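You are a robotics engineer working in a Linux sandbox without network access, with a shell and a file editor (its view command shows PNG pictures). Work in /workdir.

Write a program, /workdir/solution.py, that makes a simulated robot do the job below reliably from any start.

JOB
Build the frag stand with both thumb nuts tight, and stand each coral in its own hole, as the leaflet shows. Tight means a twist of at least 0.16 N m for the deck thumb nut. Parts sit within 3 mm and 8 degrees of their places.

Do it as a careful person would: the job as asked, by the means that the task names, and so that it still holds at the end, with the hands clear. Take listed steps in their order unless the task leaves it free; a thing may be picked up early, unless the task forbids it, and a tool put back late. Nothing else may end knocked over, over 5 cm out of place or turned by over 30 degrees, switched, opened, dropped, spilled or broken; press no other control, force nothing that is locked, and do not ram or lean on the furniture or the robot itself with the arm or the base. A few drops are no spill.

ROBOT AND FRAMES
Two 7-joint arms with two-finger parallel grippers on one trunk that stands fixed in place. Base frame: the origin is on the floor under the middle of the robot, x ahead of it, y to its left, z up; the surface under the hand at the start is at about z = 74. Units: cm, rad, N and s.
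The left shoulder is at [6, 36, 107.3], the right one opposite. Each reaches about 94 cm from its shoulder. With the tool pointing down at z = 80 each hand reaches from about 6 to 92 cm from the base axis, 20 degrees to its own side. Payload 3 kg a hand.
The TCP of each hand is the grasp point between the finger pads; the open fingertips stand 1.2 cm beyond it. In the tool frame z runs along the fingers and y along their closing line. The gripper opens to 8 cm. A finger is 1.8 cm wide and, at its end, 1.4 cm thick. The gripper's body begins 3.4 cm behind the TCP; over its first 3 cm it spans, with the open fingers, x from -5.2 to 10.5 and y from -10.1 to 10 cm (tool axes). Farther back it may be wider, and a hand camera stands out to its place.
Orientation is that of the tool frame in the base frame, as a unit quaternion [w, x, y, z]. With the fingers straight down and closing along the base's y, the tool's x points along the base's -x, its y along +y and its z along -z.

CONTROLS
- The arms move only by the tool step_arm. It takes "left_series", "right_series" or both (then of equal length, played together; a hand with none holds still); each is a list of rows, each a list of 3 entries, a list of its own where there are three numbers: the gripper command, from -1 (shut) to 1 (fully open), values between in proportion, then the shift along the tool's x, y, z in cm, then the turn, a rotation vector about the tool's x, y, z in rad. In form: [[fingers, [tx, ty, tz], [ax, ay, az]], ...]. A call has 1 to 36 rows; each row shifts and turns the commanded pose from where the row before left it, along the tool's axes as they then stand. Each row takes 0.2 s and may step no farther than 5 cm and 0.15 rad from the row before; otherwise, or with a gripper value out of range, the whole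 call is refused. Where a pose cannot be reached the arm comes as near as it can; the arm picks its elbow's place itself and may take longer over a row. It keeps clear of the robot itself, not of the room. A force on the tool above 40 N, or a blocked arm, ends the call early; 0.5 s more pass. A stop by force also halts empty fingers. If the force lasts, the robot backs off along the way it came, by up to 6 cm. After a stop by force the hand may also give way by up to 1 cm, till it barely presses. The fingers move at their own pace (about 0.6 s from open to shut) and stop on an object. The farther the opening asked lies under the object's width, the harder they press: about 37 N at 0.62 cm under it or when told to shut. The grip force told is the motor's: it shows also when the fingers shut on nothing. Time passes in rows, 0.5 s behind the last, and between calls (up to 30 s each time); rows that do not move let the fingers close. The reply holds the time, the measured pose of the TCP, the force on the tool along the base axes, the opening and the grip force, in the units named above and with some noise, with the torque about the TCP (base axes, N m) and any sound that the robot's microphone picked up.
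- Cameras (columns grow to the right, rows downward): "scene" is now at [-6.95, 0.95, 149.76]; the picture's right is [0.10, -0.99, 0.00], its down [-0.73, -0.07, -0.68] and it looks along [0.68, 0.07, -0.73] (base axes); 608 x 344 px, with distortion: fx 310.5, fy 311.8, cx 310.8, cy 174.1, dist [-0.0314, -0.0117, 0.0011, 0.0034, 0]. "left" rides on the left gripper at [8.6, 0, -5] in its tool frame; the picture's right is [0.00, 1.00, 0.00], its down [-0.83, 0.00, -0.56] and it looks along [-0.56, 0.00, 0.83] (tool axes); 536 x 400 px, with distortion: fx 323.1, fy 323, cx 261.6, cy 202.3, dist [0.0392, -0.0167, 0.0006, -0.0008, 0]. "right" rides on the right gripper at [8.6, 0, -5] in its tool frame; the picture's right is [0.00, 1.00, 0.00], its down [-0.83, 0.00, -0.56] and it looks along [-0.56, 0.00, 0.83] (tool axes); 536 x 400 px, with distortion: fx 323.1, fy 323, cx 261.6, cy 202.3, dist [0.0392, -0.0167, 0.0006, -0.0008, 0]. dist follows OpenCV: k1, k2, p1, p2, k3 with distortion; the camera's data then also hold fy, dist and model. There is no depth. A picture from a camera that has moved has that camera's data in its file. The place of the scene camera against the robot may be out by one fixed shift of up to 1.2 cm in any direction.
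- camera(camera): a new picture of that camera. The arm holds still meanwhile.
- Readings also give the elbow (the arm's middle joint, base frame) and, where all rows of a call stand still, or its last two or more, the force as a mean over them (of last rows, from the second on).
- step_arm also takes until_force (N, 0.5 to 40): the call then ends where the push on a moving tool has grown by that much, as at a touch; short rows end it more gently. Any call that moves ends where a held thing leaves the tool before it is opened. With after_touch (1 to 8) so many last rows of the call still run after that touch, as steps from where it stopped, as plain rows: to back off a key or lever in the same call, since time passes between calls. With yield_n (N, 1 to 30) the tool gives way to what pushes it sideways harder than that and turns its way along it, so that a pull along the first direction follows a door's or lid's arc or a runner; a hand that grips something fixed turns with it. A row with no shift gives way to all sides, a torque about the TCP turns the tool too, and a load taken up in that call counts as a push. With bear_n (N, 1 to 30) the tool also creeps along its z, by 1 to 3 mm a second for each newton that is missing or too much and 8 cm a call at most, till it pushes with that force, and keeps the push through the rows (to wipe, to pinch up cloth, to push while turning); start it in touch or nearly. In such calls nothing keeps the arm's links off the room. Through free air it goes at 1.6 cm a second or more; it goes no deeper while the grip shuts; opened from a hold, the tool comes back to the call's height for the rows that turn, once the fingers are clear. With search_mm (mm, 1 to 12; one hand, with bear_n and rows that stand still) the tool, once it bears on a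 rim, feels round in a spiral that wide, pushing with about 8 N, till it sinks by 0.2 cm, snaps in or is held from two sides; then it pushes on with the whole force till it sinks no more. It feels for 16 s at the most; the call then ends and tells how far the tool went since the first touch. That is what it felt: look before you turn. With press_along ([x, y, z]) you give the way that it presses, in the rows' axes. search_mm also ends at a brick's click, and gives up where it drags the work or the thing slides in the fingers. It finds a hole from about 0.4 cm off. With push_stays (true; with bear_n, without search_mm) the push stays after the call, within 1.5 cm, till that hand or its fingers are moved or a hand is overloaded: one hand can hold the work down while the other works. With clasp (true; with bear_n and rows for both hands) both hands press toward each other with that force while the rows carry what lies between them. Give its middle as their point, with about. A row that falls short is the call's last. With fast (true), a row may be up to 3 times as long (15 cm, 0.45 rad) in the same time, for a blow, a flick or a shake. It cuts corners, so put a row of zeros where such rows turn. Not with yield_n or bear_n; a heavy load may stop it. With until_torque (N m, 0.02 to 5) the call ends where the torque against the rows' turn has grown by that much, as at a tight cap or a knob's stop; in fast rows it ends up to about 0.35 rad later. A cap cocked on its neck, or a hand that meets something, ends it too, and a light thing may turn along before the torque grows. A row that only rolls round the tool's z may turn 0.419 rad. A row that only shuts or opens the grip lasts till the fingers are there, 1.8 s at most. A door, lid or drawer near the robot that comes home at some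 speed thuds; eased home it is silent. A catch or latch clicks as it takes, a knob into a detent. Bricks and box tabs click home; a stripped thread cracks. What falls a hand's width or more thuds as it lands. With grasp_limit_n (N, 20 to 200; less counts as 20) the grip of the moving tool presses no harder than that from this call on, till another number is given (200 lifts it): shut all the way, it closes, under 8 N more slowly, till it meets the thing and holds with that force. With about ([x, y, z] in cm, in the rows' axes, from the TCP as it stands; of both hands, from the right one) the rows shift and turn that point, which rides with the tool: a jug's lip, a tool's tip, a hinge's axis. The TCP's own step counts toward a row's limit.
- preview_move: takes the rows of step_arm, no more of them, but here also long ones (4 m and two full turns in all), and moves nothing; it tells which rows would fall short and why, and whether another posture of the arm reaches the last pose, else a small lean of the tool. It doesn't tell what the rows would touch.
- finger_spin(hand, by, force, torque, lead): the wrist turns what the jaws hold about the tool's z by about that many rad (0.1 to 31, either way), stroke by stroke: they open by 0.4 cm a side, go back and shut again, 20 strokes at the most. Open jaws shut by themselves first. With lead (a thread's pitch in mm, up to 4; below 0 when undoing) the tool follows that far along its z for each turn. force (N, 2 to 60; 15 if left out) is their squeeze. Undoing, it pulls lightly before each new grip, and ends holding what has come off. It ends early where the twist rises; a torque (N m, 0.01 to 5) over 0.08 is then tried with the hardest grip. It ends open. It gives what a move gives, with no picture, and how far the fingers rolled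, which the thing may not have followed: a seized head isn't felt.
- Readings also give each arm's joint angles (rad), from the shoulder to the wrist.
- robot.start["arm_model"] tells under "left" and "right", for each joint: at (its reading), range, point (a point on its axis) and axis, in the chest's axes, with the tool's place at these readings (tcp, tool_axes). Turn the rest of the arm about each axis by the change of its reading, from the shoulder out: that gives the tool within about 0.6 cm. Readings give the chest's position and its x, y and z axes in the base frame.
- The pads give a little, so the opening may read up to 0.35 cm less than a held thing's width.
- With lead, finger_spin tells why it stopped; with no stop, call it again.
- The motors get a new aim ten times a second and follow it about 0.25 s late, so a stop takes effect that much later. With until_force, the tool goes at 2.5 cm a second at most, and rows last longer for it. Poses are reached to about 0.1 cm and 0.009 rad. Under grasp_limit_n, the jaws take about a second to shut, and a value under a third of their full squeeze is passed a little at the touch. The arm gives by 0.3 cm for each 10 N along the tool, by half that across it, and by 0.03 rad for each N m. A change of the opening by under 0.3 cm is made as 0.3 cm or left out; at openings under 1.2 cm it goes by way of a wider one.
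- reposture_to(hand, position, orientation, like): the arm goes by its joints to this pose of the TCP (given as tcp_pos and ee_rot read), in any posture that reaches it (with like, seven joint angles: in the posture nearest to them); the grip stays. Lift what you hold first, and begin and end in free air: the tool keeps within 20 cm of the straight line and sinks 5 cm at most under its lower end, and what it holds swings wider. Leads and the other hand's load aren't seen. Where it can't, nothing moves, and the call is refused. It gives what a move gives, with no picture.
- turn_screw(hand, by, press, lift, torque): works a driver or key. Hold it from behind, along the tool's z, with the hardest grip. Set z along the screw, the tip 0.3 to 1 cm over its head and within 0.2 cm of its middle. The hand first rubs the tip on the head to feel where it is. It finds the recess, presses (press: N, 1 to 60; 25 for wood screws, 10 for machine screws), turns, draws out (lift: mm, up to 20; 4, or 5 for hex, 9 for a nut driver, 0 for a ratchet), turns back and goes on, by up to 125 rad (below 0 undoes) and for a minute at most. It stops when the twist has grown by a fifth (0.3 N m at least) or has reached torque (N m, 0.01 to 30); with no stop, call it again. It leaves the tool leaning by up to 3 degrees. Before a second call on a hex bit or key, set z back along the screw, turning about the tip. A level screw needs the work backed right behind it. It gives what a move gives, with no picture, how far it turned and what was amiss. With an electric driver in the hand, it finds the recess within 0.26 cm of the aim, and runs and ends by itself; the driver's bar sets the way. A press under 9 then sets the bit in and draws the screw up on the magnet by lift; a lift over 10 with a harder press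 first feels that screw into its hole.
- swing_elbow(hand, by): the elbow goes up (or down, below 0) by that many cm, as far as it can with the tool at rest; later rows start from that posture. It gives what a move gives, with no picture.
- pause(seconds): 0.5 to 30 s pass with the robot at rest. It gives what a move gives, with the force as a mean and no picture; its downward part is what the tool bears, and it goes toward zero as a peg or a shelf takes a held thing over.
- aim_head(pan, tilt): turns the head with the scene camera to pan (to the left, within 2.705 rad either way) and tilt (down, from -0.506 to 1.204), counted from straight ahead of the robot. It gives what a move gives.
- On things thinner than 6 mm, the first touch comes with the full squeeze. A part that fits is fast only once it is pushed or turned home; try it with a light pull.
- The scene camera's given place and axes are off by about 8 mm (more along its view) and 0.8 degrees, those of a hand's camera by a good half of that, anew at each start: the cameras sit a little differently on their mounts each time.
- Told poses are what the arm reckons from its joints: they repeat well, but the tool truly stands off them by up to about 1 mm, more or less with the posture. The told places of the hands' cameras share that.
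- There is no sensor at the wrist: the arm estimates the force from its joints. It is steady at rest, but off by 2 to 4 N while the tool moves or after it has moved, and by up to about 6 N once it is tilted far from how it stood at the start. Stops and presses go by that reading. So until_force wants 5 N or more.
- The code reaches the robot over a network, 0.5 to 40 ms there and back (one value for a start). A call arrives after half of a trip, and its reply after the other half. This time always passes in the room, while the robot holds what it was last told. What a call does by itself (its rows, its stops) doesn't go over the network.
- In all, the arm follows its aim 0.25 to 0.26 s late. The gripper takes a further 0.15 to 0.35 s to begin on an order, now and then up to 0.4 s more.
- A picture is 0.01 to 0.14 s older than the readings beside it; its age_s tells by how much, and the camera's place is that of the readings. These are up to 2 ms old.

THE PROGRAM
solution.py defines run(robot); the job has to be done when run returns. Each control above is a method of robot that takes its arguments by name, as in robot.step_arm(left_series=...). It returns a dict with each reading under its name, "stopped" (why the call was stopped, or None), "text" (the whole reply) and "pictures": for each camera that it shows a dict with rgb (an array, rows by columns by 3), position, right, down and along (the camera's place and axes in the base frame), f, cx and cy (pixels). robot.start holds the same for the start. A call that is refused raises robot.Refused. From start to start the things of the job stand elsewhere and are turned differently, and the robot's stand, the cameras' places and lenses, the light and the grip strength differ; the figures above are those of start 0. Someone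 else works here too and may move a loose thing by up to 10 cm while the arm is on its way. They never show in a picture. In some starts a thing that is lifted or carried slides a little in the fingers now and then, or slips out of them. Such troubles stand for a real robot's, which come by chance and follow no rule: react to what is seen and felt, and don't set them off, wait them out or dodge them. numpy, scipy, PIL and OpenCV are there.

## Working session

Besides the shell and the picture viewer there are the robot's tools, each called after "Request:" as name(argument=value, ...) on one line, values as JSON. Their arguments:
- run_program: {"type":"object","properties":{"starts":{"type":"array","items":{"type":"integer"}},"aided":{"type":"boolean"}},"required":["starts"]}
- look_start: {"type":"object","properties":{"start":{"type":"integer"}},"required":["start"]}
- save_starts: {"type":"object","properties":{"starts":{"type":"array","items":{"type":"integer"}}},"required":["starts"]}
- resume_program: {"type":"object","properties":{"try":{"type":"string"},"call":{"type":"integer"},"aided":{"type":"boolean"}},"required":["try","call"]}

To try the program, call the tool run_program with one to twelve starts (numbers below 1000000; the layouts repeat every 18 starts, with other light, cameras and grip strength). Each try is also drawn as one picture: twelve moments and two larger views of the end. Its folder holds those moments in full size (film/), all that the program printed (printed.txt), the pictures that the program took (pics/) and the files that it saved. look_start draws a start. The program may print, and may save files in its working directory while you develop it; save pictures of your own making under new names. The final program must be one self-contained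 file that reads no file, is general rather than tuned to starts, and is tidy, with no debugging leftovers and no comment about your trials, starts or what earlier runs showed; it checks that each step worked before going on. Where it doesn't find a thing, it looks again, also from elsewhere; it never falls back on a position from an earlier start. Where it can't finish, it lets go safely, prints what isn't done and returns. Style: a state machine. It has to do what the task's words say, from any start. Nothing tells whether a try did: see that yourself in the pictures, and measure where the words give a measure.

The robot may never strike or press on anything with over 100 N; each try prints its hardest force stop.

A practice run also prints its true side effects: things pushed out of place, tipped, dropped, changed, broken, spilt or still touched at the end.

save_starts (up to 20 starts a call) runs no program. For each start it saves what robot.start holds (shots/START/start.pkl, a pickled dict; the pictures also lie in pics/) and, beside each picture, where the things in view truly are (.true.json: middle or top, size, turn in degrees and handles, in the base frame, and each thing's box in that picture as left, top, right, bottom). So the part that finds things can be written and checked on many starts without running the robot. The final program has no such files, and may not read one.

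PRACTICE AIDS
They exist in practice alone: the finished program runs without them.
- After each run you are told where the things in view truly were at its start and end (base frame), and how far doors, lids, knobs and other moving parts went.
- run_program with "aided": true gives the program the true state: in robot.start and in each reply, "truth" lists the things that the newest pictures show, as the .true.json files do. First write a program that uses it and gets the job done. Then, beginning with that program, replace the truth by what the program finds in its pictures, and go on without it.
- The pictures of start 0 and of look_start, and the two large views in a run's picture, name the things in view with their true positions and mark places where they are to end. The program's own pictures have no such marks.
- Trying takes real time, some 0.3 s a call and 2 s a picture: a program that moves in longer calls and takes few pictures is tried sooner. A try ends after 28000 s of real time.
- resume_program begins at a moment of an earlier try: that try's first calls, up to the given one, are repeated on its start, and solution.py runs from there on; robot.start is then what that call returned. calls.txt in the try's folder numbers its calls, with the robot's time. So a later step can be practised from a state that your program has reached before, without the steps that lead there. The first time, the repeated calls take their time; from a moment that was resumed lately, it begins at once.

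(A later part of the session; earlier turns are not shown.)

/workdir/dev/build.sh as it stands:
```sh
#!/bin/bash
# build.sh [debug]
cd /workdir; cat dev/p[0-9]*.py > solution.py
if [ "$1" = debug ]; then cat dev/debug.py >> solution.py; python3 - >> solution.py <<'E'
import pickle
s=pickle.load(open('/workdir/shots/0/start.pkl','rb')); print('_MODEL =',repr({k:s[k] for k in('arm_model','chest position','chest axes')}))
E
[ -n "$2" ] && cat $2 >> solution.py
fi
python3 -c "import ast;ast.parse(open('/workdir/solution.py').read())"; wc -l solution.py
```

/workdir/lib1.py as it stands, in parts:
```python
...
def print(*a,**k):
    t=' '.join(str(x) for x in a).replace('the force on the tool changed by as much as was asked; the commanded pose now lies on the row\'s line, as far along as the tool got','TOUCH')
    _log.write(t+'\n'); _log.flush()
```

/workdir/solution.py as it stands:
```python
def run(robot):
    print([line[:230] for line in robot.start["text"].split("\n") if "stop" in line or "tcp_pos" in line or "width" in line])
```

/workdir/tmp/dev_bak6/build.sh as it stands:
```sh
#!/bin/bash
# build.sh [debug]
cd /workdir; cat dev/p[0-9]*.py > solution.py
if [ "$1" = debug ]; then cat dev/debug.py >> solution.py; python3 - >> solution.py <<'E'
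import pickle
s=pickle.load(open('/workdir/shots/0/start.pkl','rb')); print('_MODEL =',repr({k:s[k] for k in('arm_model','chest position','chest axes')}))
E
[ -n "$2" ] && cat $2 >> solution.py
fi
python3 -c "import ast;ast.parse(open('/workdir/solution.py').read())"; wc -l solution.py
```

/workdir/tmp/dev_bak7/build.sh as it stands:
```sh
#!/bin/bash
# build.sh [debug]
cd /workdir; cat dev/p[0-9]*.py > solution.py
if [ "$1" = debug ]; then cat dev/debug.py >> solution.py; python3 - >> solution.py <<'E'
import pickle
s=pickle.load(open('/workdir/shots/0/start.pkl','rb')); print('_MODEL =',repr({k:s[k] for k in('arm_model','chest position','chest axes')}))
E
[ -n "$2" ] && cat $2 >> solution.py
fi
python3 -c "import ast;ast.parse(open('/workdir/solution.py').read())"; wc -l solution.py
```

Request:
resume_program(try="042_start213", call=392)

```text
start 213: the program ran to its end; ended at 607 s after 0 calls; force stops 0; side effects: fg nut is still touched; picture: runs/054_start213/film.png
truly, at the start (base frame, cm): frag stand base middle [66.1, -9.6, 78.3], turned -92.0 degrees; upper deck middle [54.8, -9.0, 76.2], turned -88.0 degrees; deck spacer middle [47.7, -6.7, 76.0], turned -68.0 degrees; deck spacer middle [54.4, -46.6, 76.0], turned -73.0 degrees; purple branch coral middle [72.4, -47.4, 77.3], turned 52.0 degrees; green branch coral middle [80.3, -11.1, 77.3], turned 1.0 degrees; pink branch coral middle [58.9, 31.1, 77.3], turned 167.0 degrees; blue branch coral middle [73.6, -24.5, 75.3], turned -15.0 degrees; yellow branch coral middle [54.8, -29.7, 77.3], turned 104.0 degrees; red dome coral middle [54.7, 11.9, 76.2], turned 139.0 degrees; green polyp coral middle [53.0, -39.8, 76.1], turned 139.0 degrees; teal dome coral middle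 [65.4, 32.2, 76.2], turned -103.0 degrees; orange polyp coral middle [79.8, 4.3, 76.1], turned 99.0 degrees; yellow dome coral middle [83.9, -19.2, 75.6], turned -72.0 degrees; purple polyp coral middle [55.4, 18.8, 76.1], turned -114.0 degrees; deck thumb nut middle [53.8, 24.6, 74.8], turned -141.0 degrees
truly, at the end (base frame, cm): frag stand base middle [65.6, -9.4, 78.3], turned -92.0 degrees; upper deck middle [69.0, -9.5, 81.4], turned -92.0 degrees; deck spacer middle [68.5, -23.1, 79.0], turned -52.0 degrees; purple branch coral middle [72.4, -47.4, 77.3], turned 52.0 degrees; green branch coral middle [80.3, -11.1, 77.3], turned 1.0 degrees; pink branch coral middle [58.9, 31.1, 77.3], turned 167.0 degrees; blue branch coral middle [67.6, 14.9, 78.1], turned -62.0 degrees; yellow branch coral middle [54.8, -29.7, 77.3], turned 104.0 degrees; red dome coral middle [54.7, 11.9, 76.2], turned 139.0 degrees; green polyp coral middle [53.0, -39.8, 76.1], turned 139.0 degrees; teal dome coral middle [65.4, 32.2, 76.2], turned -103.0 degrees; orange polyp coral middle [79.8, 4.3, 76.1], turned 99.0 degrees; yellow dome coral middle [61.9, 20.9, 77.0], turned 47.0 degrees; purple polyp coral middle [55.4, 18.8, 76.1], turned -114.0 degrees; deck thumb nut middle [69.3, 4.0, 82.6], turned -138.0 degrees; deck thumb nut middle [68.5, -23.0, 82.8], turned -77.0 degrees
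['left_tcp_pos: [38.18, 50.1, 108.04]', 'left_width: 3.65', 'right_tcp_pos: [68.54, -23.04, 83.4]', 'right_width: 2.36']
```

Request:
resume_program(try="042_start212", call=107)

```text
start 212: the program ran to its end; ended at 153 s after 0 calls; force stops 1, the hardest at 40 N; side effects: fg nut is still touched; picture: runs/055_start212/film.png
truly, at the start (base frame, cm): frag stand base middle [63.0, -0.7, 78.3], turned -86.0 degrees; upper deck middle [50.8, -0.1, 76.2], turned -92.0 degrees; deck spacer middle [62.4, 36.3, 76.0], turned -80.0 degrees; deck spacer middle [62.0, -39.3, 76.0], turned 37.0 degrees; purple branch coral middle [76.1, -36.4, 77.3], turned -134.0 degrees; green branch coral middle [76.8, -24.9, 77.3], turned -90.0 degrees; pink branch coral middle [76.0, 13.3, 75.2], turned 168.0 degrees; blue branch coral middle [50.9, -25.1, 77.3], turned -42.0 degrees; yellow branch coral middle [78.3, -7.9, 77.3], turned -45.0 degrees; red dome coral middle [72.1, 41.5, 76.2], turned -7.0 degrees; green polyp coral middle [59.0, -34.4, 76.1], turned 20.0 degrees; teal dome coral middle [53.2, 36.6, 76.2], turned -21.0 degrees; orange polyp coral middle [47.4, 25.7, 76.1], turned 91.0 degrees; yellow dome coral middle [83.2, -26.9, 76.2], turned -146.0 degrees; purple polyp coral middle [77.5, -2.1, 76.1], turned -64.0 degrees; deck thumb nut middle [79.3, 4.0, 74.8], turned 174.0 degrees
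truly, at the end (base frame, cm): frag stand base middle [63.0, -0.7, 78.3], turned -86.0 degrees; upper deck middle [50.8, -0.1, 76.2], turned -92.0 degrees; deck spacer middle [62.4, 36.3, 76.0], turned -80.0 degrees; deck spacer middle [62.0, -39.3, 76.0], turned 37.0 degrees; purple branch coral middle [76.1, -36.4, 77.3], turned -134.0 degrees; green branch coral middle [76.8, -24.9, 77.3], turned -90.0 degrees; pink branch coral middle [60.9, -21.6, 78.1], turned -113.0 degrees; blue branch coral middle [50.9, -25.1, 77.3], turned -42.0 degrees; yellow branch coral middle [78.3, -7.9, 77.3], turned -45.0 degrees; red dome coral middle [72.1, 41.5, 76.2], turned -7.0 degrees; green polyp coral middle [59.0, -34.4, 76.1], turned 20.0 degrees; teal dome coral middle [53.2, 36.6, 76.2], turned -21.0 degrees; orange polyp coral middle [47.4, 25.7, 76.1], turned 91.0 degrees; yellow dome coral middle [83.2, -26.9, 76.2], turned -146.0 degrees; purple polyp coral middle [77.5, -2.1, 76.1], turned -64.0 degrees; deck thumb nut middle [56.0, 20.0, 74.9], turned -146.0 degrees
['left_tcp_pos: [55.85, 20.1, 75.77]', 'left_width: 2.35', 'right_tcp_pos: [37.96, -50.01, 108.06]', 'right_width: 3.74', 'stops so far: 1, the hardest at 40 N', "stopped in row 4 (left hand): the force on the tool changed by as much as was asked; the commanded pose now lies on the row's line, as far along as the tool got"]
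```

Request:
resume_program(try="042_start213", call=461)

```text
start 213: the program ran to its end; ended at 701 s after 0 calls; force stops 0; side effects: fg green branch is still touched; picture: runs/056_start213/film.png
truly, at the start (base frame, cm): frag stand base middle [66.1, -9.6, 78.3], turned -92.0 degrees; upper deck middle [54.8, -9.0, 76.2], turned -88.0 degrees; deck spacer middle [47.7, -6.7, 76.0], turned -68.0 degrees; deck spacer middle [54.4, -46.6, 76.0], turned -73.0 degrees; purple branch coral middle [72.4, -47.4, 77.3], turned 52.0 degrees; green branch coral middle [80.3, -11.1, 77.3], turned 1.0 degrees; pink branch coral middle [58.9, 31.1, 77.3], turned 167.0 degrees; blue branch coral middle [73.6, -24.5, 75.3], turned -15.0 degrees; yellow branch coral middle [54.8, -29.7, 77.3], turned 104.0 degrees; red dome coral middle [54.7, 11.9, 76.2], turned 139.0 degrees; green polyp coral middle [53.0, -39.8, 76.1], turned 139.0 degrees; teal dome coral middle [65.4, 32.2, 76.2], turned -103.0 degrees; orange polyp coral middle [79.8, 4.3, 76.1], turned 99.0 degrees; yellow dome coral middle [83.9, -19.2, 75.6], turned -72.0 degrees; purple polyp coral middle [55.4, 18.8, 76.1], turned -114.0 degrees; deck thumb nut middle [53.8, 24.6, 74.8], turned -141.0 degrees
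truly, at the end (base frame, cm): frag stand base middle [65.6, -9.5, 78.3], turned -92.0 degrees; upper deck middle [69.0, -9.6, 81.4], turned -92.0 degrees; purple branch coral middle [69.2, -0.5, 83.5], turned 103.0 degrees; green branch coral middle [69.2, -5.2, 83.5], turned -109.0 degrees; pink branch coral middle [58.9, 31.1, 77.3], turned 167.0 degrees; blue branch coral middle [67.6, 14.9, 78.1], turned -62.0 degrees; yellow branch coral middle [54.8, -29.7, 77.3], turned 104.0 degrees; red dome coral middle [54.7, 11.9, 76.2], turned 139.0 degrees; green polyp coral middle [53.0, -39.8, 76.1], turned 139.0 degrees; teal dome coral middle [65.4, 32.2, 76.2], turned -103.0 degrees; orange polyp coral middle [79.8, 4.3, 76.1], turned 99.0 degrees; yellow dome coral middle [61.9, 20.9, 77.0], turned 47.0 degrees; purple polyp coral middle [55.4, 18.8, 76.1], turned -114.0 degrees; deck thumb nut middle [69.3, 3.9, 82.6], turned -138.0 degrees; deck thumb nut middle [68.5, -23.1, 82.6], turned -10.0 degrees; deck rest middle [54.8, -9.0, 74.9], turned -88.0 degrees
['left_tcp_pos: [38.17, 50.09, 108.05]', 'left_width: 3.65', 'right_tcp_pos: [69.18, -4.97, 83.28]', 'right_width: 2.84', "stopped in row 13 (right hand): the force on the tool changed by as much as was asked; the commanded pose now lies on the row's line, as far along as the tool got"]
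```

Request:
resume_program(try="042_start212", call=96)

```text
start 212: the program ran to its end; ended at 141 s after 0 calls; force stops 1, the hardest at 40 N; side effects: none; picture: runs/057_start212/film.png
truly, at the start (base frame, cm): frag stand base middle [63.0, -0.7, 78.3], turned -86.0 degrees; upper deck middle [50.8, -0.1, 76.2], turned -92.0 degrees; deck spacer middle [62.4, 36.3, 76.0], turned -80.0 degrees; deck spacer middle [62.0, -39.3, 76.0], turned 37.0 degrees; purple branch coral middle [76.1, -36.4, 77.3], turned -134.0 degrees; green branch coral middle [76.8, -24.9, 77.3], turned -90.0 degrees; pink branch coral middle [76.0, 13.3, 75.2], turned 168.0 degrees; blue branch coral middle [50.9, -25.1, 77.3], turned -42.0 degrees; yellow branch coral middle [78.3, -7.9, 77.3], turned -45.0 degrees; red dome coral middle [72.1, 41.5, 76.2], turned -7.0 degrees; green polyp coral middle [59.0, -34.4, 76.1], turned 20.0 degrees; teal dome coral middle [53.2, 36.6, 76.2], turned -21.0 degrees; orange polyp coral middle [47.4, 25.7, 76.1], turned 91.0 degrees; yellow dome coral middle [83.2, -26.9, 76.2], turned -146.0 degrees; purple polyp coral middle [77.5, -2.1, 76.1], turned -64.0 degrees; deck thumb nut middle [79.3, 4.0, 74.8], turned 174.0 degrees
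truly, at the end (base frame, cm): frag stand base middle [63.0, -0.7, 78.3], turned -86.0 degrees; upper deck middle [50.8, -0.1, 76.2], turned -92.0 degrees; deck spacer middle [62.4, 36.3, 76.0], turned -80.0 degrees; deck spacer middle [62.0, -39.3, 76.0], turned 37.0 degrees; purple branch coral middle [76.1, -36.4, 77.3], turned -134.0 degrees; green branch coral middle [76.8, -24.9, 77.3], turned -90.0 degrees; pink branch coral middle [60.9, -21.6, 78.1], turned -113.0 degrees; blue branch coral middle [50.9, -25.1, 77.3], turned -42.0 degrees; yellow branch coral middle [78.3, -7.9, 77.3], turned -45.0 degrees; red dome coral middle [72.1, 41.5, 76.2], turned -7.0 degrees; green polyp coral middle [59.0, -34.4, 76.1], turned 20.0 degrees; teal dome coral middle [53.2, 36.6, 76.2], turned -21.0 degrees; orange polyp coral middle [47.4, 25.7, 76.1], turned 91.0 degrees; yellow dome coral middle [83.2, -26.9, 76.2], turned -146.0 degrees; purple polyp coral middle [77.5, -2.1, 76.1], turned -64.0 degrees; deck thumb nut middle [79.3, 4.0, 74.8], turned 174.0 degrees
['left_tcp_pos: [79.23, 3.98, 75.77]', 'left_width: 4.05', 'right_tcp_pos: [37.95, -50.01, 108.06]', 'right_width: 3.74', 'stops so far: 1, the hardest at 40 N']
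```

Request:
resume_program(try="042_start213", call=502)

```text
start 213: the program ran to its end; ended at 749 s after 0 calls; force stops 1, the hardest at 40 N; side effects: none; picture: runs/058_start213/film.png
truly, at the start (base frame, cm): frag stand base middle [66.1, -9.6, 78.3], turned -92.0 degrees; upper deck middle [54.8, -9.0, 76.2], turned -88.0 degrees; deck spacer middle [47.7, -6.7, 76.0], turned -68.0 degrees; deck spacer middle [54.4, -46.6, 76.0], turned -73.0 degrees; purple branch coral middle [72.4, -47.4, 77.3], turned 52.0 degrees; green branch coral middle [80.3, -11.1, 77.3], turned 1.0 degrees; pink branch coral middle [58.9, 31.1, 77.3], turned 167.0 degrees; blue branch coral middle [73.6, -24.5, 75.3], turned -15.0 degrees; yellow branch coral middle [54.8, -29.7, 77.3], turned 104.0 degrees; red dome coral middle [54.7, 11.9, 76.2], turned 139.0 degrees; green polyp coral middle [53.0, -39.8, 76.1], turned 139.0 degrees; teal dome coral middle [65.4, 32.2, 76.2], turned -103.0 degrees; orange polyp coral middle [79.8, 4.3, 76.1], turned 99.0 degrees; yellow dome coral middle [83.9, -19.2, 75.6], turned -72.0 degrees; purple polyp coral middle [55.4, 18.8, 76.1], turned -114.0 degrees; deck thumb nut middle [53.8, 24.6, 74.8], turned -141.0 degrees
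truly, at the end (base frame, cm): frag stand base middle [65.6, -9.5, 78.3], turned -92.0 degrees; upper deck middle [69.0, -9.6, 81.4], turned -92.0 degrees; pink branch coral middle [69.0, -9.6, 83.5], turned 127.0 degrees; blue branch coral middle [67.6, 14.9, 78.1], turned -62.0 degrees; red dome coral middle [54.7, 11.9, 76.2], turned 139.0 degrees; green polyp coral middle [53.0, -39.8, 76.1], turned 139.0 degrees; teal dome coral middle [65.4, 32.2, 76.2], turned -103.0 degrees; orange polyp coral middle [79.8, 4.3, 76.1], turned 99.0 degrees; yellow dome coral middle [61.9, 20.9, 77.0], turned 47.0 degrees; purple polyp coral middle [55.4, 18.8, 76.1], turned -114.0 degrees; coral holder middle [67.6, 17.8, 75.2], turned -91.0 degrees; deck rest middle [54.8, -9.0, 74.9], turned -88.0 degrees; frag stand leaflet middle [97.5, -3.7, 87.3], turned -100.0 degrees
['left_tcp_pos: [37.75, 49.96, 107.69]', 'left_width: 3.74', 'right_tcp_pos: [67.66, 15.16, 77.92]', 'right_width: 4.45', 'stops so far: 1, the hardest at 40 N', 'stopped in row 4 (right hand): the force on the tool passed its limit at 40 N (the readings are from after the stop); the commanded pose is now the measured one']
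```

Request:
resume_program(try="042_start212", call=83)

```text
start 212: the program ran to its end; ended at 124 s after 0 calls; force stops 1, the hardest at 40 N; side effects: fg pink branch is still touched; picture: runs/059_start212/film.png
truly, at the start (base frame, cm): frag stand base middle [63.0, -0.7, 78.3], turned -86.0 degrees; upper deck middle [50.8, -0.1, 76.2], turned -92.0 degrees; deck spacer middle [62.4, 36.3, 76.0], turned -80.0 degrees; deck spacer middle [62.0, -39.3, 76.0], turned 37.0 degrees; purple branch coral middle [76.1, -36.4, 77.3], turned -134.0 degrees; green branch coral middle [76.8, -24.9, 77.3], turned -90.0 degrees; pink branch coral middle [76.0, 13.3, 75.2], turned 168.0 degrees; blue branch coral middle [50.9, -25.1, 77.3], turned -42.0 degrees; yellow branch coral middle [78.3, -7.9, 77.3], turned -45.0 degrees; red dome coral middle [72.1, 41.5, 76.2], turned -7.0 degrees; green polyp coral middle [59.0, -34.4, 76.1], turned 20.0 degrees; teal dome coral middle [53.2, 36.6, 76.2], turned -21.0 degrees; orange polyp coral middle [47.4, 25.7, 76.1], turned 91.0 degrees; yellow dome coral middle [83.2, -26.9, 76.2], turned -146.0 degrees; purple polyp coral middle [77.5, -2.1, 76.1], turned -64.0 degrees; deck thumb nut middle [79.3, 4.0, 74.8], turned 174.0 degrees
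truly, at the end (base frame, cm): frag stand base middle [63.0, -0.7, 78.3], turned -86.0 degrees; upper deck middle [50.8, -0.1, 76.2], turned -92.0 degrees; deck spacer middle [62.4, 36.3, 76.0], turned -80.0 degrees; deck spacer middle [62.0, -39.3, 76.0], turned 37.0 degrees; pink branch coral middle [60.9, -21.5, 78.1], turned -113.0 degrees; blue branch coral middle [50.9, -25.1, 77.3], turned -42.0 degrees; yellow branch coral middle [78.3, -7.9, 77.3], turned -45.0 degrees; red dome coral middle [72.1, 41.5, 76.2], turned -7.0 degrees; green polyp coral middle [59.0, -34.4, 76.1], turned 20.0 degrees; teal dome coral middle [53.2, 36.6, 76.2], turned -21.0 degrees; orange polyp coral middle [47.4, 25.7, 76.1], turned 91.0 degrees; purple polyp coral middle [77.5, -2.1, 76.1], turned -64.0 degrees; deck thumb nut middle [79.3, 4.0, 74.8], turned 174.0 degrees; coral holder middle [66.6, -24.5, 75.2], turned -90.0 degrees; deck rest middle [50.8, -0.1, 74.9], turned -92.0 degrees; frag stand leaflet middle [95.8, -0.3, 87.3], turned -100.0 degrees
['left_tcp_pos: [38.06, 49.99, 107.94]', 'left_width: 2.05', 'right_tcp_pos: [60.81, -21.57, 77.95]', 'right_width: 3.78', 'stops so far: 1, the hardest at 40 N', 'stopped in row 1 (right hand): the force on the tool passed its limit at 40 N (the readings are from after the stop); the commanded pose is now the measured one']
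```

```bash
cd /workdir; cat dev/x_palm.py; grep -n -A12 "^SHAPES" dev/p4_parts.py; grep -n -A8 "def finger_boxes" dev/p*.py; cat > tmp/t94.py <<'E'
import glob,re,collections,numpy as np
rows=collections.defaultdict(list)
for f in sorted(glob.glob('/workdir/runs/0[34]*/log.txt')):
    plan=None;st=''
    for l in open(f):
        m=re.search(r'plan (\w+) branch coral (\w+) lean (-?\d+) .* at \[ *(\S+) +(\S+) +([\d.]+) *\] tilt 0',l)
        if 'plan ' in l: plan=m
        if '== ' in l: st=l.split('== ')[1].split()[0]
        if plan and st=='take' and "'until_force': 8.0" in l:
            p=eval(re.search(r' p(\[.*?\])',l)[1]); F=eval(re.search(r' f(\[.*?\])',l)[1])
            rows[plan[1],abs(int(plan[3]))].append((p[2]-float(plan[6]),F[2],'stopped' in l))
for k in sorted(rows):
    a=np.array(rows[k]); s=a[:,2]>0
    print(k,len(a),'stopped',int(s.sum()),'h free min %.2f med %.2f'%(a[~s,0].min(),np.median(a[~s,0])) if (~s).any() else '','h stopped',np.sort(a[s,0]).round(2)[:12],'Fz>5',int((a[:,1]>5).sum()))
E
python tmp/t94.py
```

```text
def run(robot):
    robot = _Proxy(robot); job = Job(robot); job.survey(); w = job.world
    for part in PARTS[5:10]:
        for lean in (0, -20, 20):
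            g = [g for g in setting_grips('branch') if g.lean == lean]
            e = w.direct(job.arms, part, Seat(None, *w.loose[part].foot, 74.0), g)
            if not e or e.cost > 2.5: continue
            job.errand = e; job.approach(); arm = e.arm
            arm.move(e.pick.pose.raised(1.5)); arm.trim(e.pick.pose.raised(1.5)); arm.feel(e.pick.pose, 6, .3)
            out = []
            for k in range(7):
                arm.move(arm.aim.raised(-0.13)); arm.play([arm.row()] * 2); out.append((round(arm.pose.place[2] - e.pick.pose.place[2], 2), round(arm.force[2], 1)))
                if arm.force[2] > 7: break
            print(part, lean, arm.hand, 'pick z %.2f' % e.pick.pose.place[2], str(out).replace('np.float64', ''))
            arm.move(arm.aim.raised(8), step=2)
8:SHAPES = {kind: np.array(layers, np.float32) for kind, layers in {
9-    "branch": PLUG + ((2.4, 2.55, 1.3, 1, 1, 0), (2.55, 5.8, 0.5, 0.9, 1, 0), (3.4, 6.4, 1.1, 0.4, 1, 0)),
10-    "dome": PLUG + ((2.4, 3.2, 1.38, 1, 1, 0), (3.2, 3.8, 1.17, 1, 1, 0), (3.8, 4.25, 0.75, 1, 1, 0)),
11-    "polyp": PLUG + ((2.4, 2.55, 1.3, 1, 1, 0), (2.55, 3.5, 1.05, 0.8, 1, 0), (3.5, 4.05, 1.33, 0.85, 0.95, 0)),
12-    "nut": ((0.0, 0.5, 0.7, 1, 1, 0), (0.5, 1.7, 1.22, 1, 1, 0)),
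13-    "spacer": ((0.0, 4.0, 1.08, 1, 1, 0),)}.items()}
14-HEIGHTS = {"branch": 6.6, "dome": 4.4, "polyp": 4.2, "nut": 1.7, "spacer": 4.0, "deck": THICK}
15-# The turned pieces of each part, whose edges are sharp: bottom, top, radius.
16-TURNED = {"spacer": ((0.0, 4.0, 1.08),), "nut": ((0.0, 0.55, 0.78), (0.55, 1.7, 1.2)),
17-          **dict.fromkeys(CORALS, ((0.1, 1.6, 0.55), (1.6, 2.25, 1.51)))}
18-# Circles that show on each part from one end, at a bore or where the colour begins: height, radius, end.
19-CIRCLES = {"spacer": ((4.0, 0.49, 1), (0.0, 0.49, -1)), "nut": ((1.7, 0.33, 1), (0.0, 0.33, -1)),
20-           **dict.fromkeys(CORALS, ((2.4, 1.31, 1),))}
dev/p1_base.py:145:def finger_boxes(opening):
dev/p1_base.py-146-    """Both fingers as boxes (low corner, high corner) in the tool frame."""
dev/p1_base.py-147-    boxes = []
dev/p1_base.py-148-    for half_x, thick, z0, z1 in FINGER:
dev/p1_base.py-149-        boxes.append(((-half_x, opening / 2, z0), (half_x, opening / 2 + thick, z1)))
dev/p1_base.py-150-        boxes.append(((-half_x, -opening / 2 - thick, z0), (half_x, -opening / 2, z1)))
dev/p1_base.py-151-    return boxes
dev/p1_base.py-152-
dev/p1_base.py-153-
('blue', 0) 38 stopped 0 h free min 3.04 med 3.11 h stopped [] Fz>5 0
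('blue', 10) 24 stopped 1 h free min 3.05 med 3.12 h stopped [3.23] Fz>5 1
('blue', 20) 5 stopped 0 h free min 3.17 med 3.21 h stopped [] Fz>5 0
('green', 0) 34 stopped 0 h free min 3.02 med 3.12 h stopped [] Fz>5 0
('green', 10) 15 stopped 0 h free min 3.07 med 3.13 h stopped [] Fz>5 0
('pink', 0) 46 stopped 0 h free min 3.03 med 3.11 h stopped [] Fz>5 0
('pink', 10) 12 stopped 0 h free min 3.06 med 3.13 h stopped [] Fz>5 0
('pink', 20) 6 stopped 0 h free min 3.10 med 3.16 h stopped [] Fz>5 0
('purple', 0) 44 stopped 0 h free min 3.04 med 3.12 h stopped [] Fz>5 0
('purple', 10) 15 stopped 0 h free min 3.05 med 3.15 h stopped [] Fz>5 0
('yellow', 0) 29 stopped 0 h free min 3.01 med 3.10 h stopped [] Fz>5 0
('yellow', 10) 17 stopped 0 h free min 3.07 med 3.14 h stopped [] Fz>5 1
```

```bash
cd /workdir; dev/build.sh; cmp solution.py tmp/clean_v2.py && echo same; wc -l solution.py; python tmp/names.py | tail -5; ls runs | tail -5
```

```text
2502 solution.py
same
2502 solution.py
unused local shunned in by_both_hands
unused local lowest in open_poses
unused local expected in find_world
['Counter', 'Refused', 'T', '__name__', 'add', 'all', 'any', 'append', 'argmax', 'argmin', 'as_matrix', 'as_quat', 'as_rotvec', 'astype', 'cKDTree', 'camera', 'copy', 'default_rng', 'defaultdict', 'diagonal', 'finger_spin', 'from_matrix', 'from_quat', 'from_rotvec', 'fromkeys', 'get', 'index', 'insert', 'integers', 'items', 'join', 'keys', 'least_squares', 'max', 'mean', 'min', 'norm', 'normal', 'pause', 'pop', 'preview_move', 'prod', 'query', 'ravel', 'reduce', 'remove', 'reposture_to', 'reshape', 'shape', 'start', 'step_arm', 'sum', 'swapaxes', 'tolist', 'transpose', 'update', 'values']
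long []
055_start212
056_start213
057_start212
058_start213
059_start212
```

```bash
cd /workdir; grep -n "def setting_grips" -A60 dev/p6_plan.py
```

```text
159:def setting_grips(kind):
160-    """Grips from above that leave a part's lower end free; corals are taken by the disc of the plug."""
161-    if kind == "deck":
162-        return [grip_at(0.4, x, z, 0, 5.0, abs(x) / 4 + z - 0.3) for z in (0.3, 1.0) for x in (0, 2.3, -2.3, 4.6, -4.6)]
163-    grips = []
164-    for degrees in (0, 10, -10, 20, -20, 32, -32, 44, -44, 53):
165-        sin, cos, cost = abs(math.sin(math.radians(degrees))), math.cos(math.radians(degrees)), abs(degrees) / 30
166-        if kind == "spacer":
167-            grips.append(grip_at(3.0, 0.0, 0.1, degrees, 2.15, cost))
168-        elif kind == "nut":
169-            grips.append(grip_at(1.1, 0.0, 0.6 + 0.5 * sin, degrees, 2.4, cost))
170-        else:
171-            deep = abs(degrees) > 25
172-            z = 1.2 - ((0.7 if deep else 0.25) - 0.6 * sin) / cos
173-            z = max(z, 0.9 if deep else 1.09) if kind == "branch" else z
174-            grips.append(grip_at(2.0, -0.3 * np.sign(degrees), z, degrees, 2.85, cost + deep, deep))
175-    return grips
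176-
177-
178-def offering_grips(kind):
179-    """Grips on the lower end of a part that lies, which leave room for a setting grip."""
180-    grips = []
181-    for degrees, z in itertools.product((90, -90, 110, -110, 130, -130, 155, -155, 180), (0.3, 0.75)):
182-        sin, cos = abs(math.sin(math.radians(degrees))), abs(math.cos(math.radians(degrees)))
183-        cost = abs(abs(degrees) - 110) / 100 + z
184-        if kind == "nut":
185-            grips.append(grip_at(1.1, 0.0, z + 0.1, degrees, 2.4, cost))
186-        else:
187-            limit, width = (1.8, 2.15) if kind == "spacer" else (1.4, 1.08)
188-            grips.append(grip_at(limit - 0.9 * (sin + cos) + (z - 0.3) * cos, 0.0, z, degrees, width, cost))
189-    return sorted(grips, key=lambda grip: grip.cost)
190-
191-
192-def pinches(body, level):
193-    """Poses and grips that get hold of a body from any side, the safest first; good only to lay it down elsewhere."""
194-    untapered = 3.0 if body.kind == "dome" else HEIGHTS[body.kind] - 0.3
195-    skin, heights, found = body.skin(), np.arange(0.4, untapered, 0.8), []
196-    yaws, pitches = np.arange(24) * math.tau / 24, (0.0, 0.13, -0.13, 0.28, -0.28, 0.47, -0.47, 0.7, -0.7)
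197-    for height, yaw, pitch, gap in itertools.product(heights, yaws, pitches, (0.35, 0.8)):
198-        pose = pose_at(*body.at(height), yaw, pitch)
199-        pose = pose.backed((level + gap + 0.9 * abs(math.sin(pitch)) - pose.place[2]) / math.cos(pitch) + 1.2)
200-        x, y, z = pose.local(skin).T
201-        passed, touched = (abs(x) < 1.4) & (z < 1.6), (abs(x) < 0.8) & (z < 1.0)
202-        if touched.sum() < 8 or z.min() < -3.1:
203-            continue
204-        ends = [skin[touched & (abs(y - end) < 0.15)].mean(axis=0) for end in (y[touched].min(), y[touched].max())]
205-        askew = np.linalg.norm(np.cross(unit(ends[1] - ends[0]), pose.axes[:, 1]))
206-        lever = abs(pose.local(body.at(min(2.2, HEIGHTS[body.kind] / 2)))[0])
207-        cost = 2 * askew + 0.2 * lever + 0.5 * gap + 0.5 * abs(body.axis @ pose.axes[:, 1])
208-        pose = pose.moved(pose.axes[:, 1] * (y[passed].min() + y[passed].max()) / 2)
209-        found.append((pose, Grip(pose.local(body.foot), body.axis @ pose.axes, np.ptp(y[passed]), cost, rough=True)))
210-    return sorted(found, key=lambda pinch: pinch[1].cost)
211-
212-
213-@dataclass
214-class Stance:
215-    """A pose for a grip, the opening that there is room for, and how much speaks against them."""
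216-    pose: Pose
217-    opening: float
218-    cost: float
219-
```

```bash
cd /workdir; sed -n 1,140p dev/p1_base.py; grep -n "shunned\|lowest\b" dev/p*.py | head -30; grep -n "def find_world" -A25 dev/p*.py
```

```text
"""Build the frag stand and stand each coral in its hole.

The hand cameras survey the table and are calibrated on the holes of the white plates.  Each part
is found by fitting its shape to the pictures, taken with a grip that a collision model allows,
and felt into its place.  A state machine runs the steps in the leaflet's order and checks each.
Lengths are in cm, angles in rad.
"""
import collections
import itertools
import math
from dataclasses import dataclass, field, replace

import cv2
import numpy as np
from scipy import ndimage, optimize, spatial
from scipy.spatial.transform import Rotation

# ---------------------------------------------------------------- the kit

TABLE = 74.0
HANDS = ("left", "right")
UP = np.array([0.0, 0.0, 1.0])

THICK = 0.8
BASE_TOP, BASE_HALF = 77.0, (15.0, 6.2)
STUDS, STUD_TOP, STUD_RADIUS = ((-13.5, 3.3), (13.5, 3.3)), 82.7, 0.3
BASE_HOLES = tuple((u, -3.7) for u in (-12.0, -7.2, -2.4, 2.4, 7.2, 12.0))
DECK_REST_TOP, DECK_TOP, DECK_HALF = 76.6, 81.8, (15.0, 2.5)
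DECK_HOLES = tuple((u, 0.0) for u in (-9.2, -4.6, 0.0, 4.6, 9.2))
DECK_EYES = ((-13.5, 0.0), (13.5, 0.0))
REST_TOP, REST_HALF = 74.6, (11.0, 2.0)
REST_BARS, BAR_HALF = (-6.9, 6.9), (0.6, 2.0)
STEM = 1.6
RACK_TOP, RACK_HALF = 76.4, (9.0, 6.0)
RACK_HOLES = tuple((u, v) for u in (-5.8, 0.0, 5.8) for v in (-3.0, 3.0))
BASE_BORES = tuple((u, v, 0.6) for u, v in BASE_HOLES)
DECK_BORES = tuple((u, v, 0.6) for u, v in DECK_HOLES) + tuple((u, v, 0.35) for u, v in DECK_EYES)
RACK_BORES = tuple((u, v, 0.7) for u, v in RACK_HOLES)
LEAFLET_HALF, LEAFLET_DEPTH, LEAFLET_TOP = 21.0, 14.3, 101.0


# ---------------------------------------------------------------- geometry

def unit(v):
    return v / np.maximum(np.linalg.norm(v, axis=-1, keepdims=True), 1e-9)


def turn(vector):
    """Rotation matrix of a rotation vector."""
    return Rotation.from_rotvec(vector).as_matrix()


def turn_vector(matrix):
    return Rotation.from_matrix(matrix).as_rotvec()


def heading(angle):
    return np.array([math.cos(angle), math.sin(angle), 0.0])


def wrap(angle):
    return (angle + math.pi) % math.tau - math.pi


def pointing_down(yaw, pitch=0.0):
    """Tool axes with the fingers down; a positive pitch lowers the camera's side."""
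    return turn(UP * yaw) @ turn([0.0, -pitch, 0.0]) @ np.diag([-1.0, 1.0, -1.0])


def across(axis):
    """Two unit vectors square to an axis and to each other."""
    x, y, z = axis
    sign = math.copysign(1.0, z)
    a = -1.0 / (sign + z)
    return (np.array([1.0 + sign * x * x * a, sign * x * y * a, -sign * x]),
            np.array([x * y * a, sign + y * y * a, -y]))


def ring(count):
    angles = np.arange(count) * math.tau / count
    return np.c_[np.cos(angles), np.sin(angles), np.zeros(count)]


def box_corners(low, high):
    return np.array(list(itertools.product(*zip(low, high))), float)


def solid_gaps(beyond):
    """Distance from a solid, given the distances beyond its faces; below zero inside."""
    return np.sqrt(sum(np.maximum(values, 0) ** 2 for values in beyond)) + np.minimum(np.maximum.reduce(beyond), 0)


def box_gaps(points, boxes):
    """Distance of points from the nearest of some boxes."""
    points, gaps = np.moveaxis(points, -1, 0), np.inf
    for low, high in boxes:
        gaps = np.minimum(gaps, solid_gaps([np.maximum(a - values, values - b) for values, a, b in zip(points, low, high)]))
    return gaps


@dataclass(eq=False)
class Plate:
    """A level thing: the place of its middle, its turn and the height of its top."""
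    x: float
    y: float
    yaw: float
    top: float

    @property
    def axes(self):
        return turn(UP * self.yaw)

    @property
    def middle(self):
        return np.array([self.x, self.y, self.top])

    def shifted(self, change):
        return Plate(self.x + change[0], self.y + change[1], self.yaw + change[5], self.top)

    def follow(self, other):
        self.x, self.y, self.yaw = other.x, other.y, other.yaw

    def crosswise(self, line):
        """The direction across it that is nearer to a line."""
        return self.axes[:, 1] * math.copysign(1.0, self.axes[:, 1] @ line)

    def at(self, u, v, z=None):
        return self.points([[u, v, self.top if z is None else z]])[0]

    def points(self, local):
        """Base-frame places of points given as (along, across, height over the floor)."""
        return np.asarray(local, float) @ self.axes.T + [self.x, self.y, 0.0]

    def local(self, points):
        return (np.asarray(points, float) - [self.x, self.y, 0.0]) @ self.axes

    def box(self, half, low, high):
        return self.points(box_corners((-half[0], -half[1], low), (half[0], half[1], high)))


dev/p6_plan.py:246:def reluctance(arm, grip, body, shunned):
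dev/p6_plan.py:247:    """What speaks against an arm's grip on a body; `shunned` lists the hands and leans that have failed on it."""
dev/p6_plan.py:248:    failures = sum(hand == arm.hand and abs(lean - grip.lean) <= 25 * grip.rough for hand, lean in shunned)
dev/p6_plan.py:441:    def direct(self, arms, part, seat, shunned=()):
dev/p6_plan.py:445:            cost = reluctance(arm, grip, body, shunned) + 0.2 * arm.parked
dev/p6_plan.py:456:    def by_both_hands(self, arms, part, shunned=()):
dev/p6_plan.py:461:            options += [Errand(part, end, arm, grip, pick, None, reluctance(arm, grip, body, shunned) + pick.cost)
dev/p6_plan.py:470:    def by_any_hold(self, arms, part, shunned=()):
dev/p6_plan.py:483:                    cost = reluctance(arm, grip, body, shunned) + pick.cost
dev/p6_plan.py:524:            lowest = min(pose.carry(box_corners(*box))[:, 2].min() for box in load + finger_boxes(arm.width))
dev/p6_plan.py:525:            poses = [pose.raised(TABLE - lowest + z) for z in (1.0, 3.0, 5.0, HOVER)]
dev/p6_plan.py:546:    def aside(self, arms, part, shunned=()):
dev/p6_plan.py:550:            errand = self.by_both_hands(arms, part, shunned)
dev/p6_plan.py:552:            errands = (self.direct(arms, part, seat, shunned) for seat in self.good_seats(arms, part))
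dev/p6_plan.py:556:        shift = self.by_any_hold(arms, part, shunned)
dev/p6_plan.py:568:    def next_errand(self, arms, shunned, settled):
dev/p6_plan.py:579:                other = effort > 2.0 and self.aside(arms, part, shunned[part])
dev/p6_plan.py:584:        errand = self.direct(arms, part, self.home(part), shunned[part])
dev/p6_plan.py:585:        if not errand or len(shunned[part]) % 3 == 2:
dev/p6_plan.py:586:            errand = part is not DECK and self.aside(arms, part, shunned[part]) or errand
dev/p6_plan.py:590:        errand = other and (self.aside(arms, other, shunned[other]) or self.by_any_hold(arms, other, shunned[other]))
dev/p6_plan.py:591:        return errand or part is not DECK and self.by_any_hold(arms, part, shunned[part])
dev/p7_job.py:74:        self.shunned, self.settled, self.ghosts = collections.defaultdict(list), set(), []
dev/p7_job.py:245:            self.errand = self.world.next_errand(self.arms, self.shunned, self.settled)
dev/p7_job.py:415:        self.shunned.clear()
dev/p7_job.py:499:        self.shunned[errand.part].append((arm.hand, errand.grip.lean))
dev/p7_job.py:30:def find_world(views, scenery, done, ghosts):
dev/p7_job.py-31-    """The world as the pictures show it; `ghosts` are bodies that a close look did not bear out."""
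dev/p7_job.py-32-    world = World(scenery, {}, {part for part in done if part.kind not in CORALS})
dev/p7_job.py-33-    if scenery.mounted:
dev/p7_job.py-34-        world.done |= set(PARTS[:PARTS.index(DECK) + 1])
dev/p7_job.py-35-    due = CORALS if scenery.mounted else ("spacer",)
dev/p7_job.py-36-    expected = replace(world, done=world.done | done)
dev/p7_job.py-37-    world.done |= {part for part in world.waiting() if part.kind in due and is_home(views, part, expected)}
dev/p7_job.py-38-    for colour in (*HUES, "black"):
dev/p7_job.py-39-        parts = [part for part in world.waiting() if part.colour == colour]
dev/p7_job.py-40-        others = [body for body in world.bodies() + ghosts if colour in (body.colour, "black")]
dev/p7_job.py-41-        if not parts:
dev/p7_job.py-42-            continue
dev/p7_job.py-43-        found = (find_bodies(views, colour, [part.kind for part in parts], scenery, others) if colour in HUES
dev/p7_job.py-44-                 else find_spacers(views, len(parts), scenery, others))
dev/p7_job.py-45-        for kind in {part.kind for part in parts}:
dev/p7_job.py-46-            bodies = [body for body in found if body.kind == kind]
dev/p7_job.py-47-            orders = itertools.permutations(part for part in parts if part.kind == kind)
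dev/p7_job.py-48-            world.loose.update(min((list(zip(order, bodies)) for order in orders), key=lambda pairs: sum(
dev/p7_job.py-49-                body.gap(scenery.base.at(part.u, part.v)) for part, body in pairs)))
dev/p7_job.py-50-    for part, body in list(world.loose.items()):
dev/p7_job.py-51-        if part.kind in due and body.tilt == 0 and np.linalg.norm(body.foot - world.home(part).body(part).foot) < 0.45:
dev/p7_job.py-52-            world.done.add(part)
dev/p7_job.py-53-            del world.loose[part]
dev/p7_job.py-54-    scenery.footprints = scenery.footprints or tuple(body.middle for body in world.bodies())
dev/p7_job.py-55-    return world
```

```bash
cd /workdir; sed -n 1,158p dev/p6_plan.py
```

```text
# ---------------------------------------------------------------- room to move

# Palm, its upper half, the plug on its back, the camera with its bracket, and the wrist.
HAND_BOXES = [((-2.05, -10.2, -6.7), (2.05, 10.2, -3.4)), ((-3.2, -10.4, -11.5), (3.2, 10.4, -6.7)),
              ((-5.2, -1.9, -9.0), (-2.0, 1.9, -4.4)), ((7.0, -1.5, -6.6), (10.5, 1.5, -4.8)),
              ((2.0, -2.4, -10.0), (11.2, 2.4, -6.6)), ((-4.6, -4.6, -22.0), (4.6, 4.6, -11.5))]
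ARM_RADIUS, CAMERA = 7.5, np.array([8.6, 0.0, -5.0])


def edge_points(corners, pitch):
    """Points along the closed line through some corners."""
    return np.concatenate([np.linspace(a, b, int(np.linalg.norm(b - a) / pitch) + 2)
                           for a, b in zip(corners, np.roll(corners, -1, axis=0))])


def hand_points(pose, opening, load=()):
    """Points along the edges of a hand and of the boxes of its load."""
    loops = ((0, 1, 3, 2), (4, 5, 7, 6), (0, 4), (1, 5), (2, 6), (3, 7))
    return pose.carry(np.concatenate([edge_points(box_corners(*box)[list(loop)], 0.9)
                                      for box in finger_boxes(opening) + HAND_BOXES + list(load) for loop in loops]))


class Room:
    """What a hand has to keep clear of; the plate that holds `site` may be come close to."""

    def __init__(self, scenery, bodies, site, extra):
        self.scenery, self.slabs = scenery, []
        points = [body.skin() for body in bodies] + list(extra)
        points += [scenery.base.points([(u, v, z) for z in np.arange(STUD_TOP, BASE_TOP, -0.7)]) + spoke
                   for u, v in STUDS for spoke in ring(4) * STUD_RADIUS
                   if site is None or np.linalg.norm((scenery.base.at(u, v) - site)[:2]) > 1.0]
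        for plate, half, under in scenery.slabs():
            holds = site is not None and abs(site[2] - plate.top) < 1.8 and (abs(plate.local(site)[:2]) < half).all()
            top = plate.top - 1.2 * holds
            self.slabs.append((plate, [((-half[0], -half[1], min(under, top)), (*half, top))]))
            points.append(edge_points(plate.box(half, under, top)[[1, 3, 7, 5]], 0.6))
        if scenery.leaflet:
            points.append(edge_points(scenery.solids()[-1][[0, 1, 4, 3]], 1.0))
        self.points = np.concatenate(points).astype(np.float32)
        self.tree = spatial.cKDTree(self.points)

    def distance(self, points):
        """Distance of points from the table, the plates and the leaflet."""
        gaps = np.minimum((points[..., 2] - TABLE - 0.15) * 3, self.scenery.leaflet_gaps(points) - 0.3)
        for plate, box in self.slabs:
            gaps = np.minimum(gaps, box_gaps(plate.local(points), box))
        return gaps

    def clearance(self, poses, opening, load=()):
        """For each pose the least gap between the room and the hand with the boxes of its load."""
        places = np.array([pose.place for pose in poses], np.float32)
        axes = np.array([pose.axes for pose in poses], np.float32)
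        boxes = finger_boxes(opening) + HAND_BOXES + list(load)
        corners = np.concatenate([box_corners(*box) for box in boxes])
        gaps = self.distance(corners @ axes.transpose(0, 2, 1) + places[:, None]).min(axis=1)
        reach = 22.0 if load else 16.0
        low, high = places.min(axis=0) - reach, places.max(axis=0) + reach
        near = self.points[((self.points > low) & (self.points < high)).all(axis=1)]
        return np.minimum(gaps, box_gaps((near - places[:, None]) @ axes, boxes).min(axis=1, initial=9.0))

    def screening(self, pose, body):
        """The share of a body that the room hides from a hand's camera."""
        points, eye = body.heart + 0.8 * ring(6), pose.carry(CAMERA)
        rays = points[:, None] + unit(eye - points)[:, None] * np.c_[np.arange(1.5, 12.0, 0.4)]
        return np.mean((self.tree.query(rays)[0] < 0.5).any(axis=1) | self.scenery.hides(points, eye))

    def reaches(self, arm, poses):
        """Which poses an arm reaches with its links clear of the room."""
        reached, wrists, elbows = arm.chain.solve(poses)
        flanges = np.array([pose.carry(np.array([0.0, 0.0, -20.7])) for pose in poses])
        links = np.stack([flanges, wrists, (2 * wrists + elbows) / 3, (wrists + 2 * elbows) / 3], axis=1)
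        gaps = np.minimum.reduce([self.distance(links), links[..., 2] - TABLE - 1, self.tree.query(links)[0]])
        return reached & (gaps.min(axis=1) > ARM_RADIUS)

    def way(self, arm, goal, opening, load=()):
        """Waypoints of a free move to a goal: straight if that is clear, else higher and nearer the robot."""
        start = arm.aim
        margin = min(1.8, self.clearance([start, goal], opening, load).min() - 0.2)
        straight = arm.chain.legs([start, goal], arm.roll, 1.5, 0.1)[0]
        if margin > 0.5 and self.clearance(straight, opening, load).min() > margin and self.reaches(arm, straight).all():
            return [goal]
        options, detours = [], itertools.product((0, 3, 6, 10, 15, 22, 30), (99, 66, 54, 44))
        for rise, limit in sorted(detours, key=lambda detour: detour[0] - detour[1] / 4):
            z = min(start.place[2], goal.place[2]) + rise
            high = [pose.raised(max(0.0, z - pose.place[2])) for pose in (start, goal)]
            near = [pose.moved([min(0.0, limit - pose.place[0]), 0.0, 0.0]) for pose in high]
            level = [high[0], *near, high[1]]
            poses = sum(arm.chain.legs(level, arm.roll, 1.5, 0.1), high[:1])
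            gap = self.clearance(poses, opening, load).min()
            if gap > 0.6:
                options.append((max(0.0, 1.8 - gap) + 3 * (1 - self.reaches(arm, poses).mean()), level))
                if options[-1][0] == 0:
                    break
        if not options:
            raise Trouble(f"the {arm.hand} arm finds no free way")
        stops = [start, *min(options, key=lambda option: option[0])[1], goal]
        steps = [np.linalg.norm(b.place - a.place) + abs(b.axes - a.axes).sum() for a, b in zip(stops, stops[1:])]
        return [stop for stop, step in zip(stops[1:], steps) if step > 0.05] or [goal]


# ---------------------------------------------------------------- grips

def frame(axis, line):
    """Axes that begin with a given one and go on as nearly along a line as they can."""
    second = unit(line - axis * (line @ axis))
    return np.c_[axis, second, np.cross(axis, second)]


@dataclass(eq=False)
class Grip:
    """How a part sits in a hand: its foot and its axis in the tool frame."""
    foot: np.ndarray
    axis: np.ndarray
    width: float
    cost: float = 0.0
    deep: bool = False
    rough: bool = False

    @property
    def lean(self):
        """The axis's lean from -z towards x, in whole degrees."""
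        return round(math.degrees(math.atan2(self.axis[0], -self.axis[2])))

    @property
    def line(self):
        """The tool's axis that is square to the part: the closing line, or x if the fingers are on the part's ends."""
        return np.eye(3)[int(abs(self.axis[1]) < 0.7)]

    def body(self, part, pose):
        return Body(part.kind, part.colour, pose.carry(self.foot), pose.axes @ self.axis)

    def pose(self, body, line):
        """The tool's pose for this grip on a body, with the grip's line about along a given one."""
        axes = frame(body.axis, line) @ frame(self.axis, self.line).T
        return Pose(body.foot - axes @ self.foot, axes)

    def as_seen(self, body, pose):
        return replace(self, foot=pose.local(body.foot), axis=body.axis @ pose.axes)

    def as_taken(self, body, pose):
        """This grip as it comes out when the fingers shut on a body and centre it."""
        seen = self.as_seen(body, pose)
        return replace(self, foot=seen.foot * (1 - self.line), axis=unit(seen.axis * (1 - self.line)))

    def boxes(self, part):
        """The held part's extent in the tool frame."""
        if part.kind == "deck":
            return [(self.foot - [*DECK_HALF, THICK], self.foot + [*DECK_HALF, 0.0])]
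        skin = Body(part.kind, part.colour, self.foot, self.axis).skin()
        return [(skin.min(axis=0), skin.max(axis=0))]


def grip_at(height, x, z, degrees, width, cost, deep=False):
    """The grip that has the point at a height on the part's axis at (x, z) in the tool frame."""
    axis = np.array([math.sin(math.radians(degrees)), 0.0, -math.cos(math.radians(degrees))])
    return Grip(np.array([x, 0.0, z]) - axis * height, axis, width, cost, deep)
```

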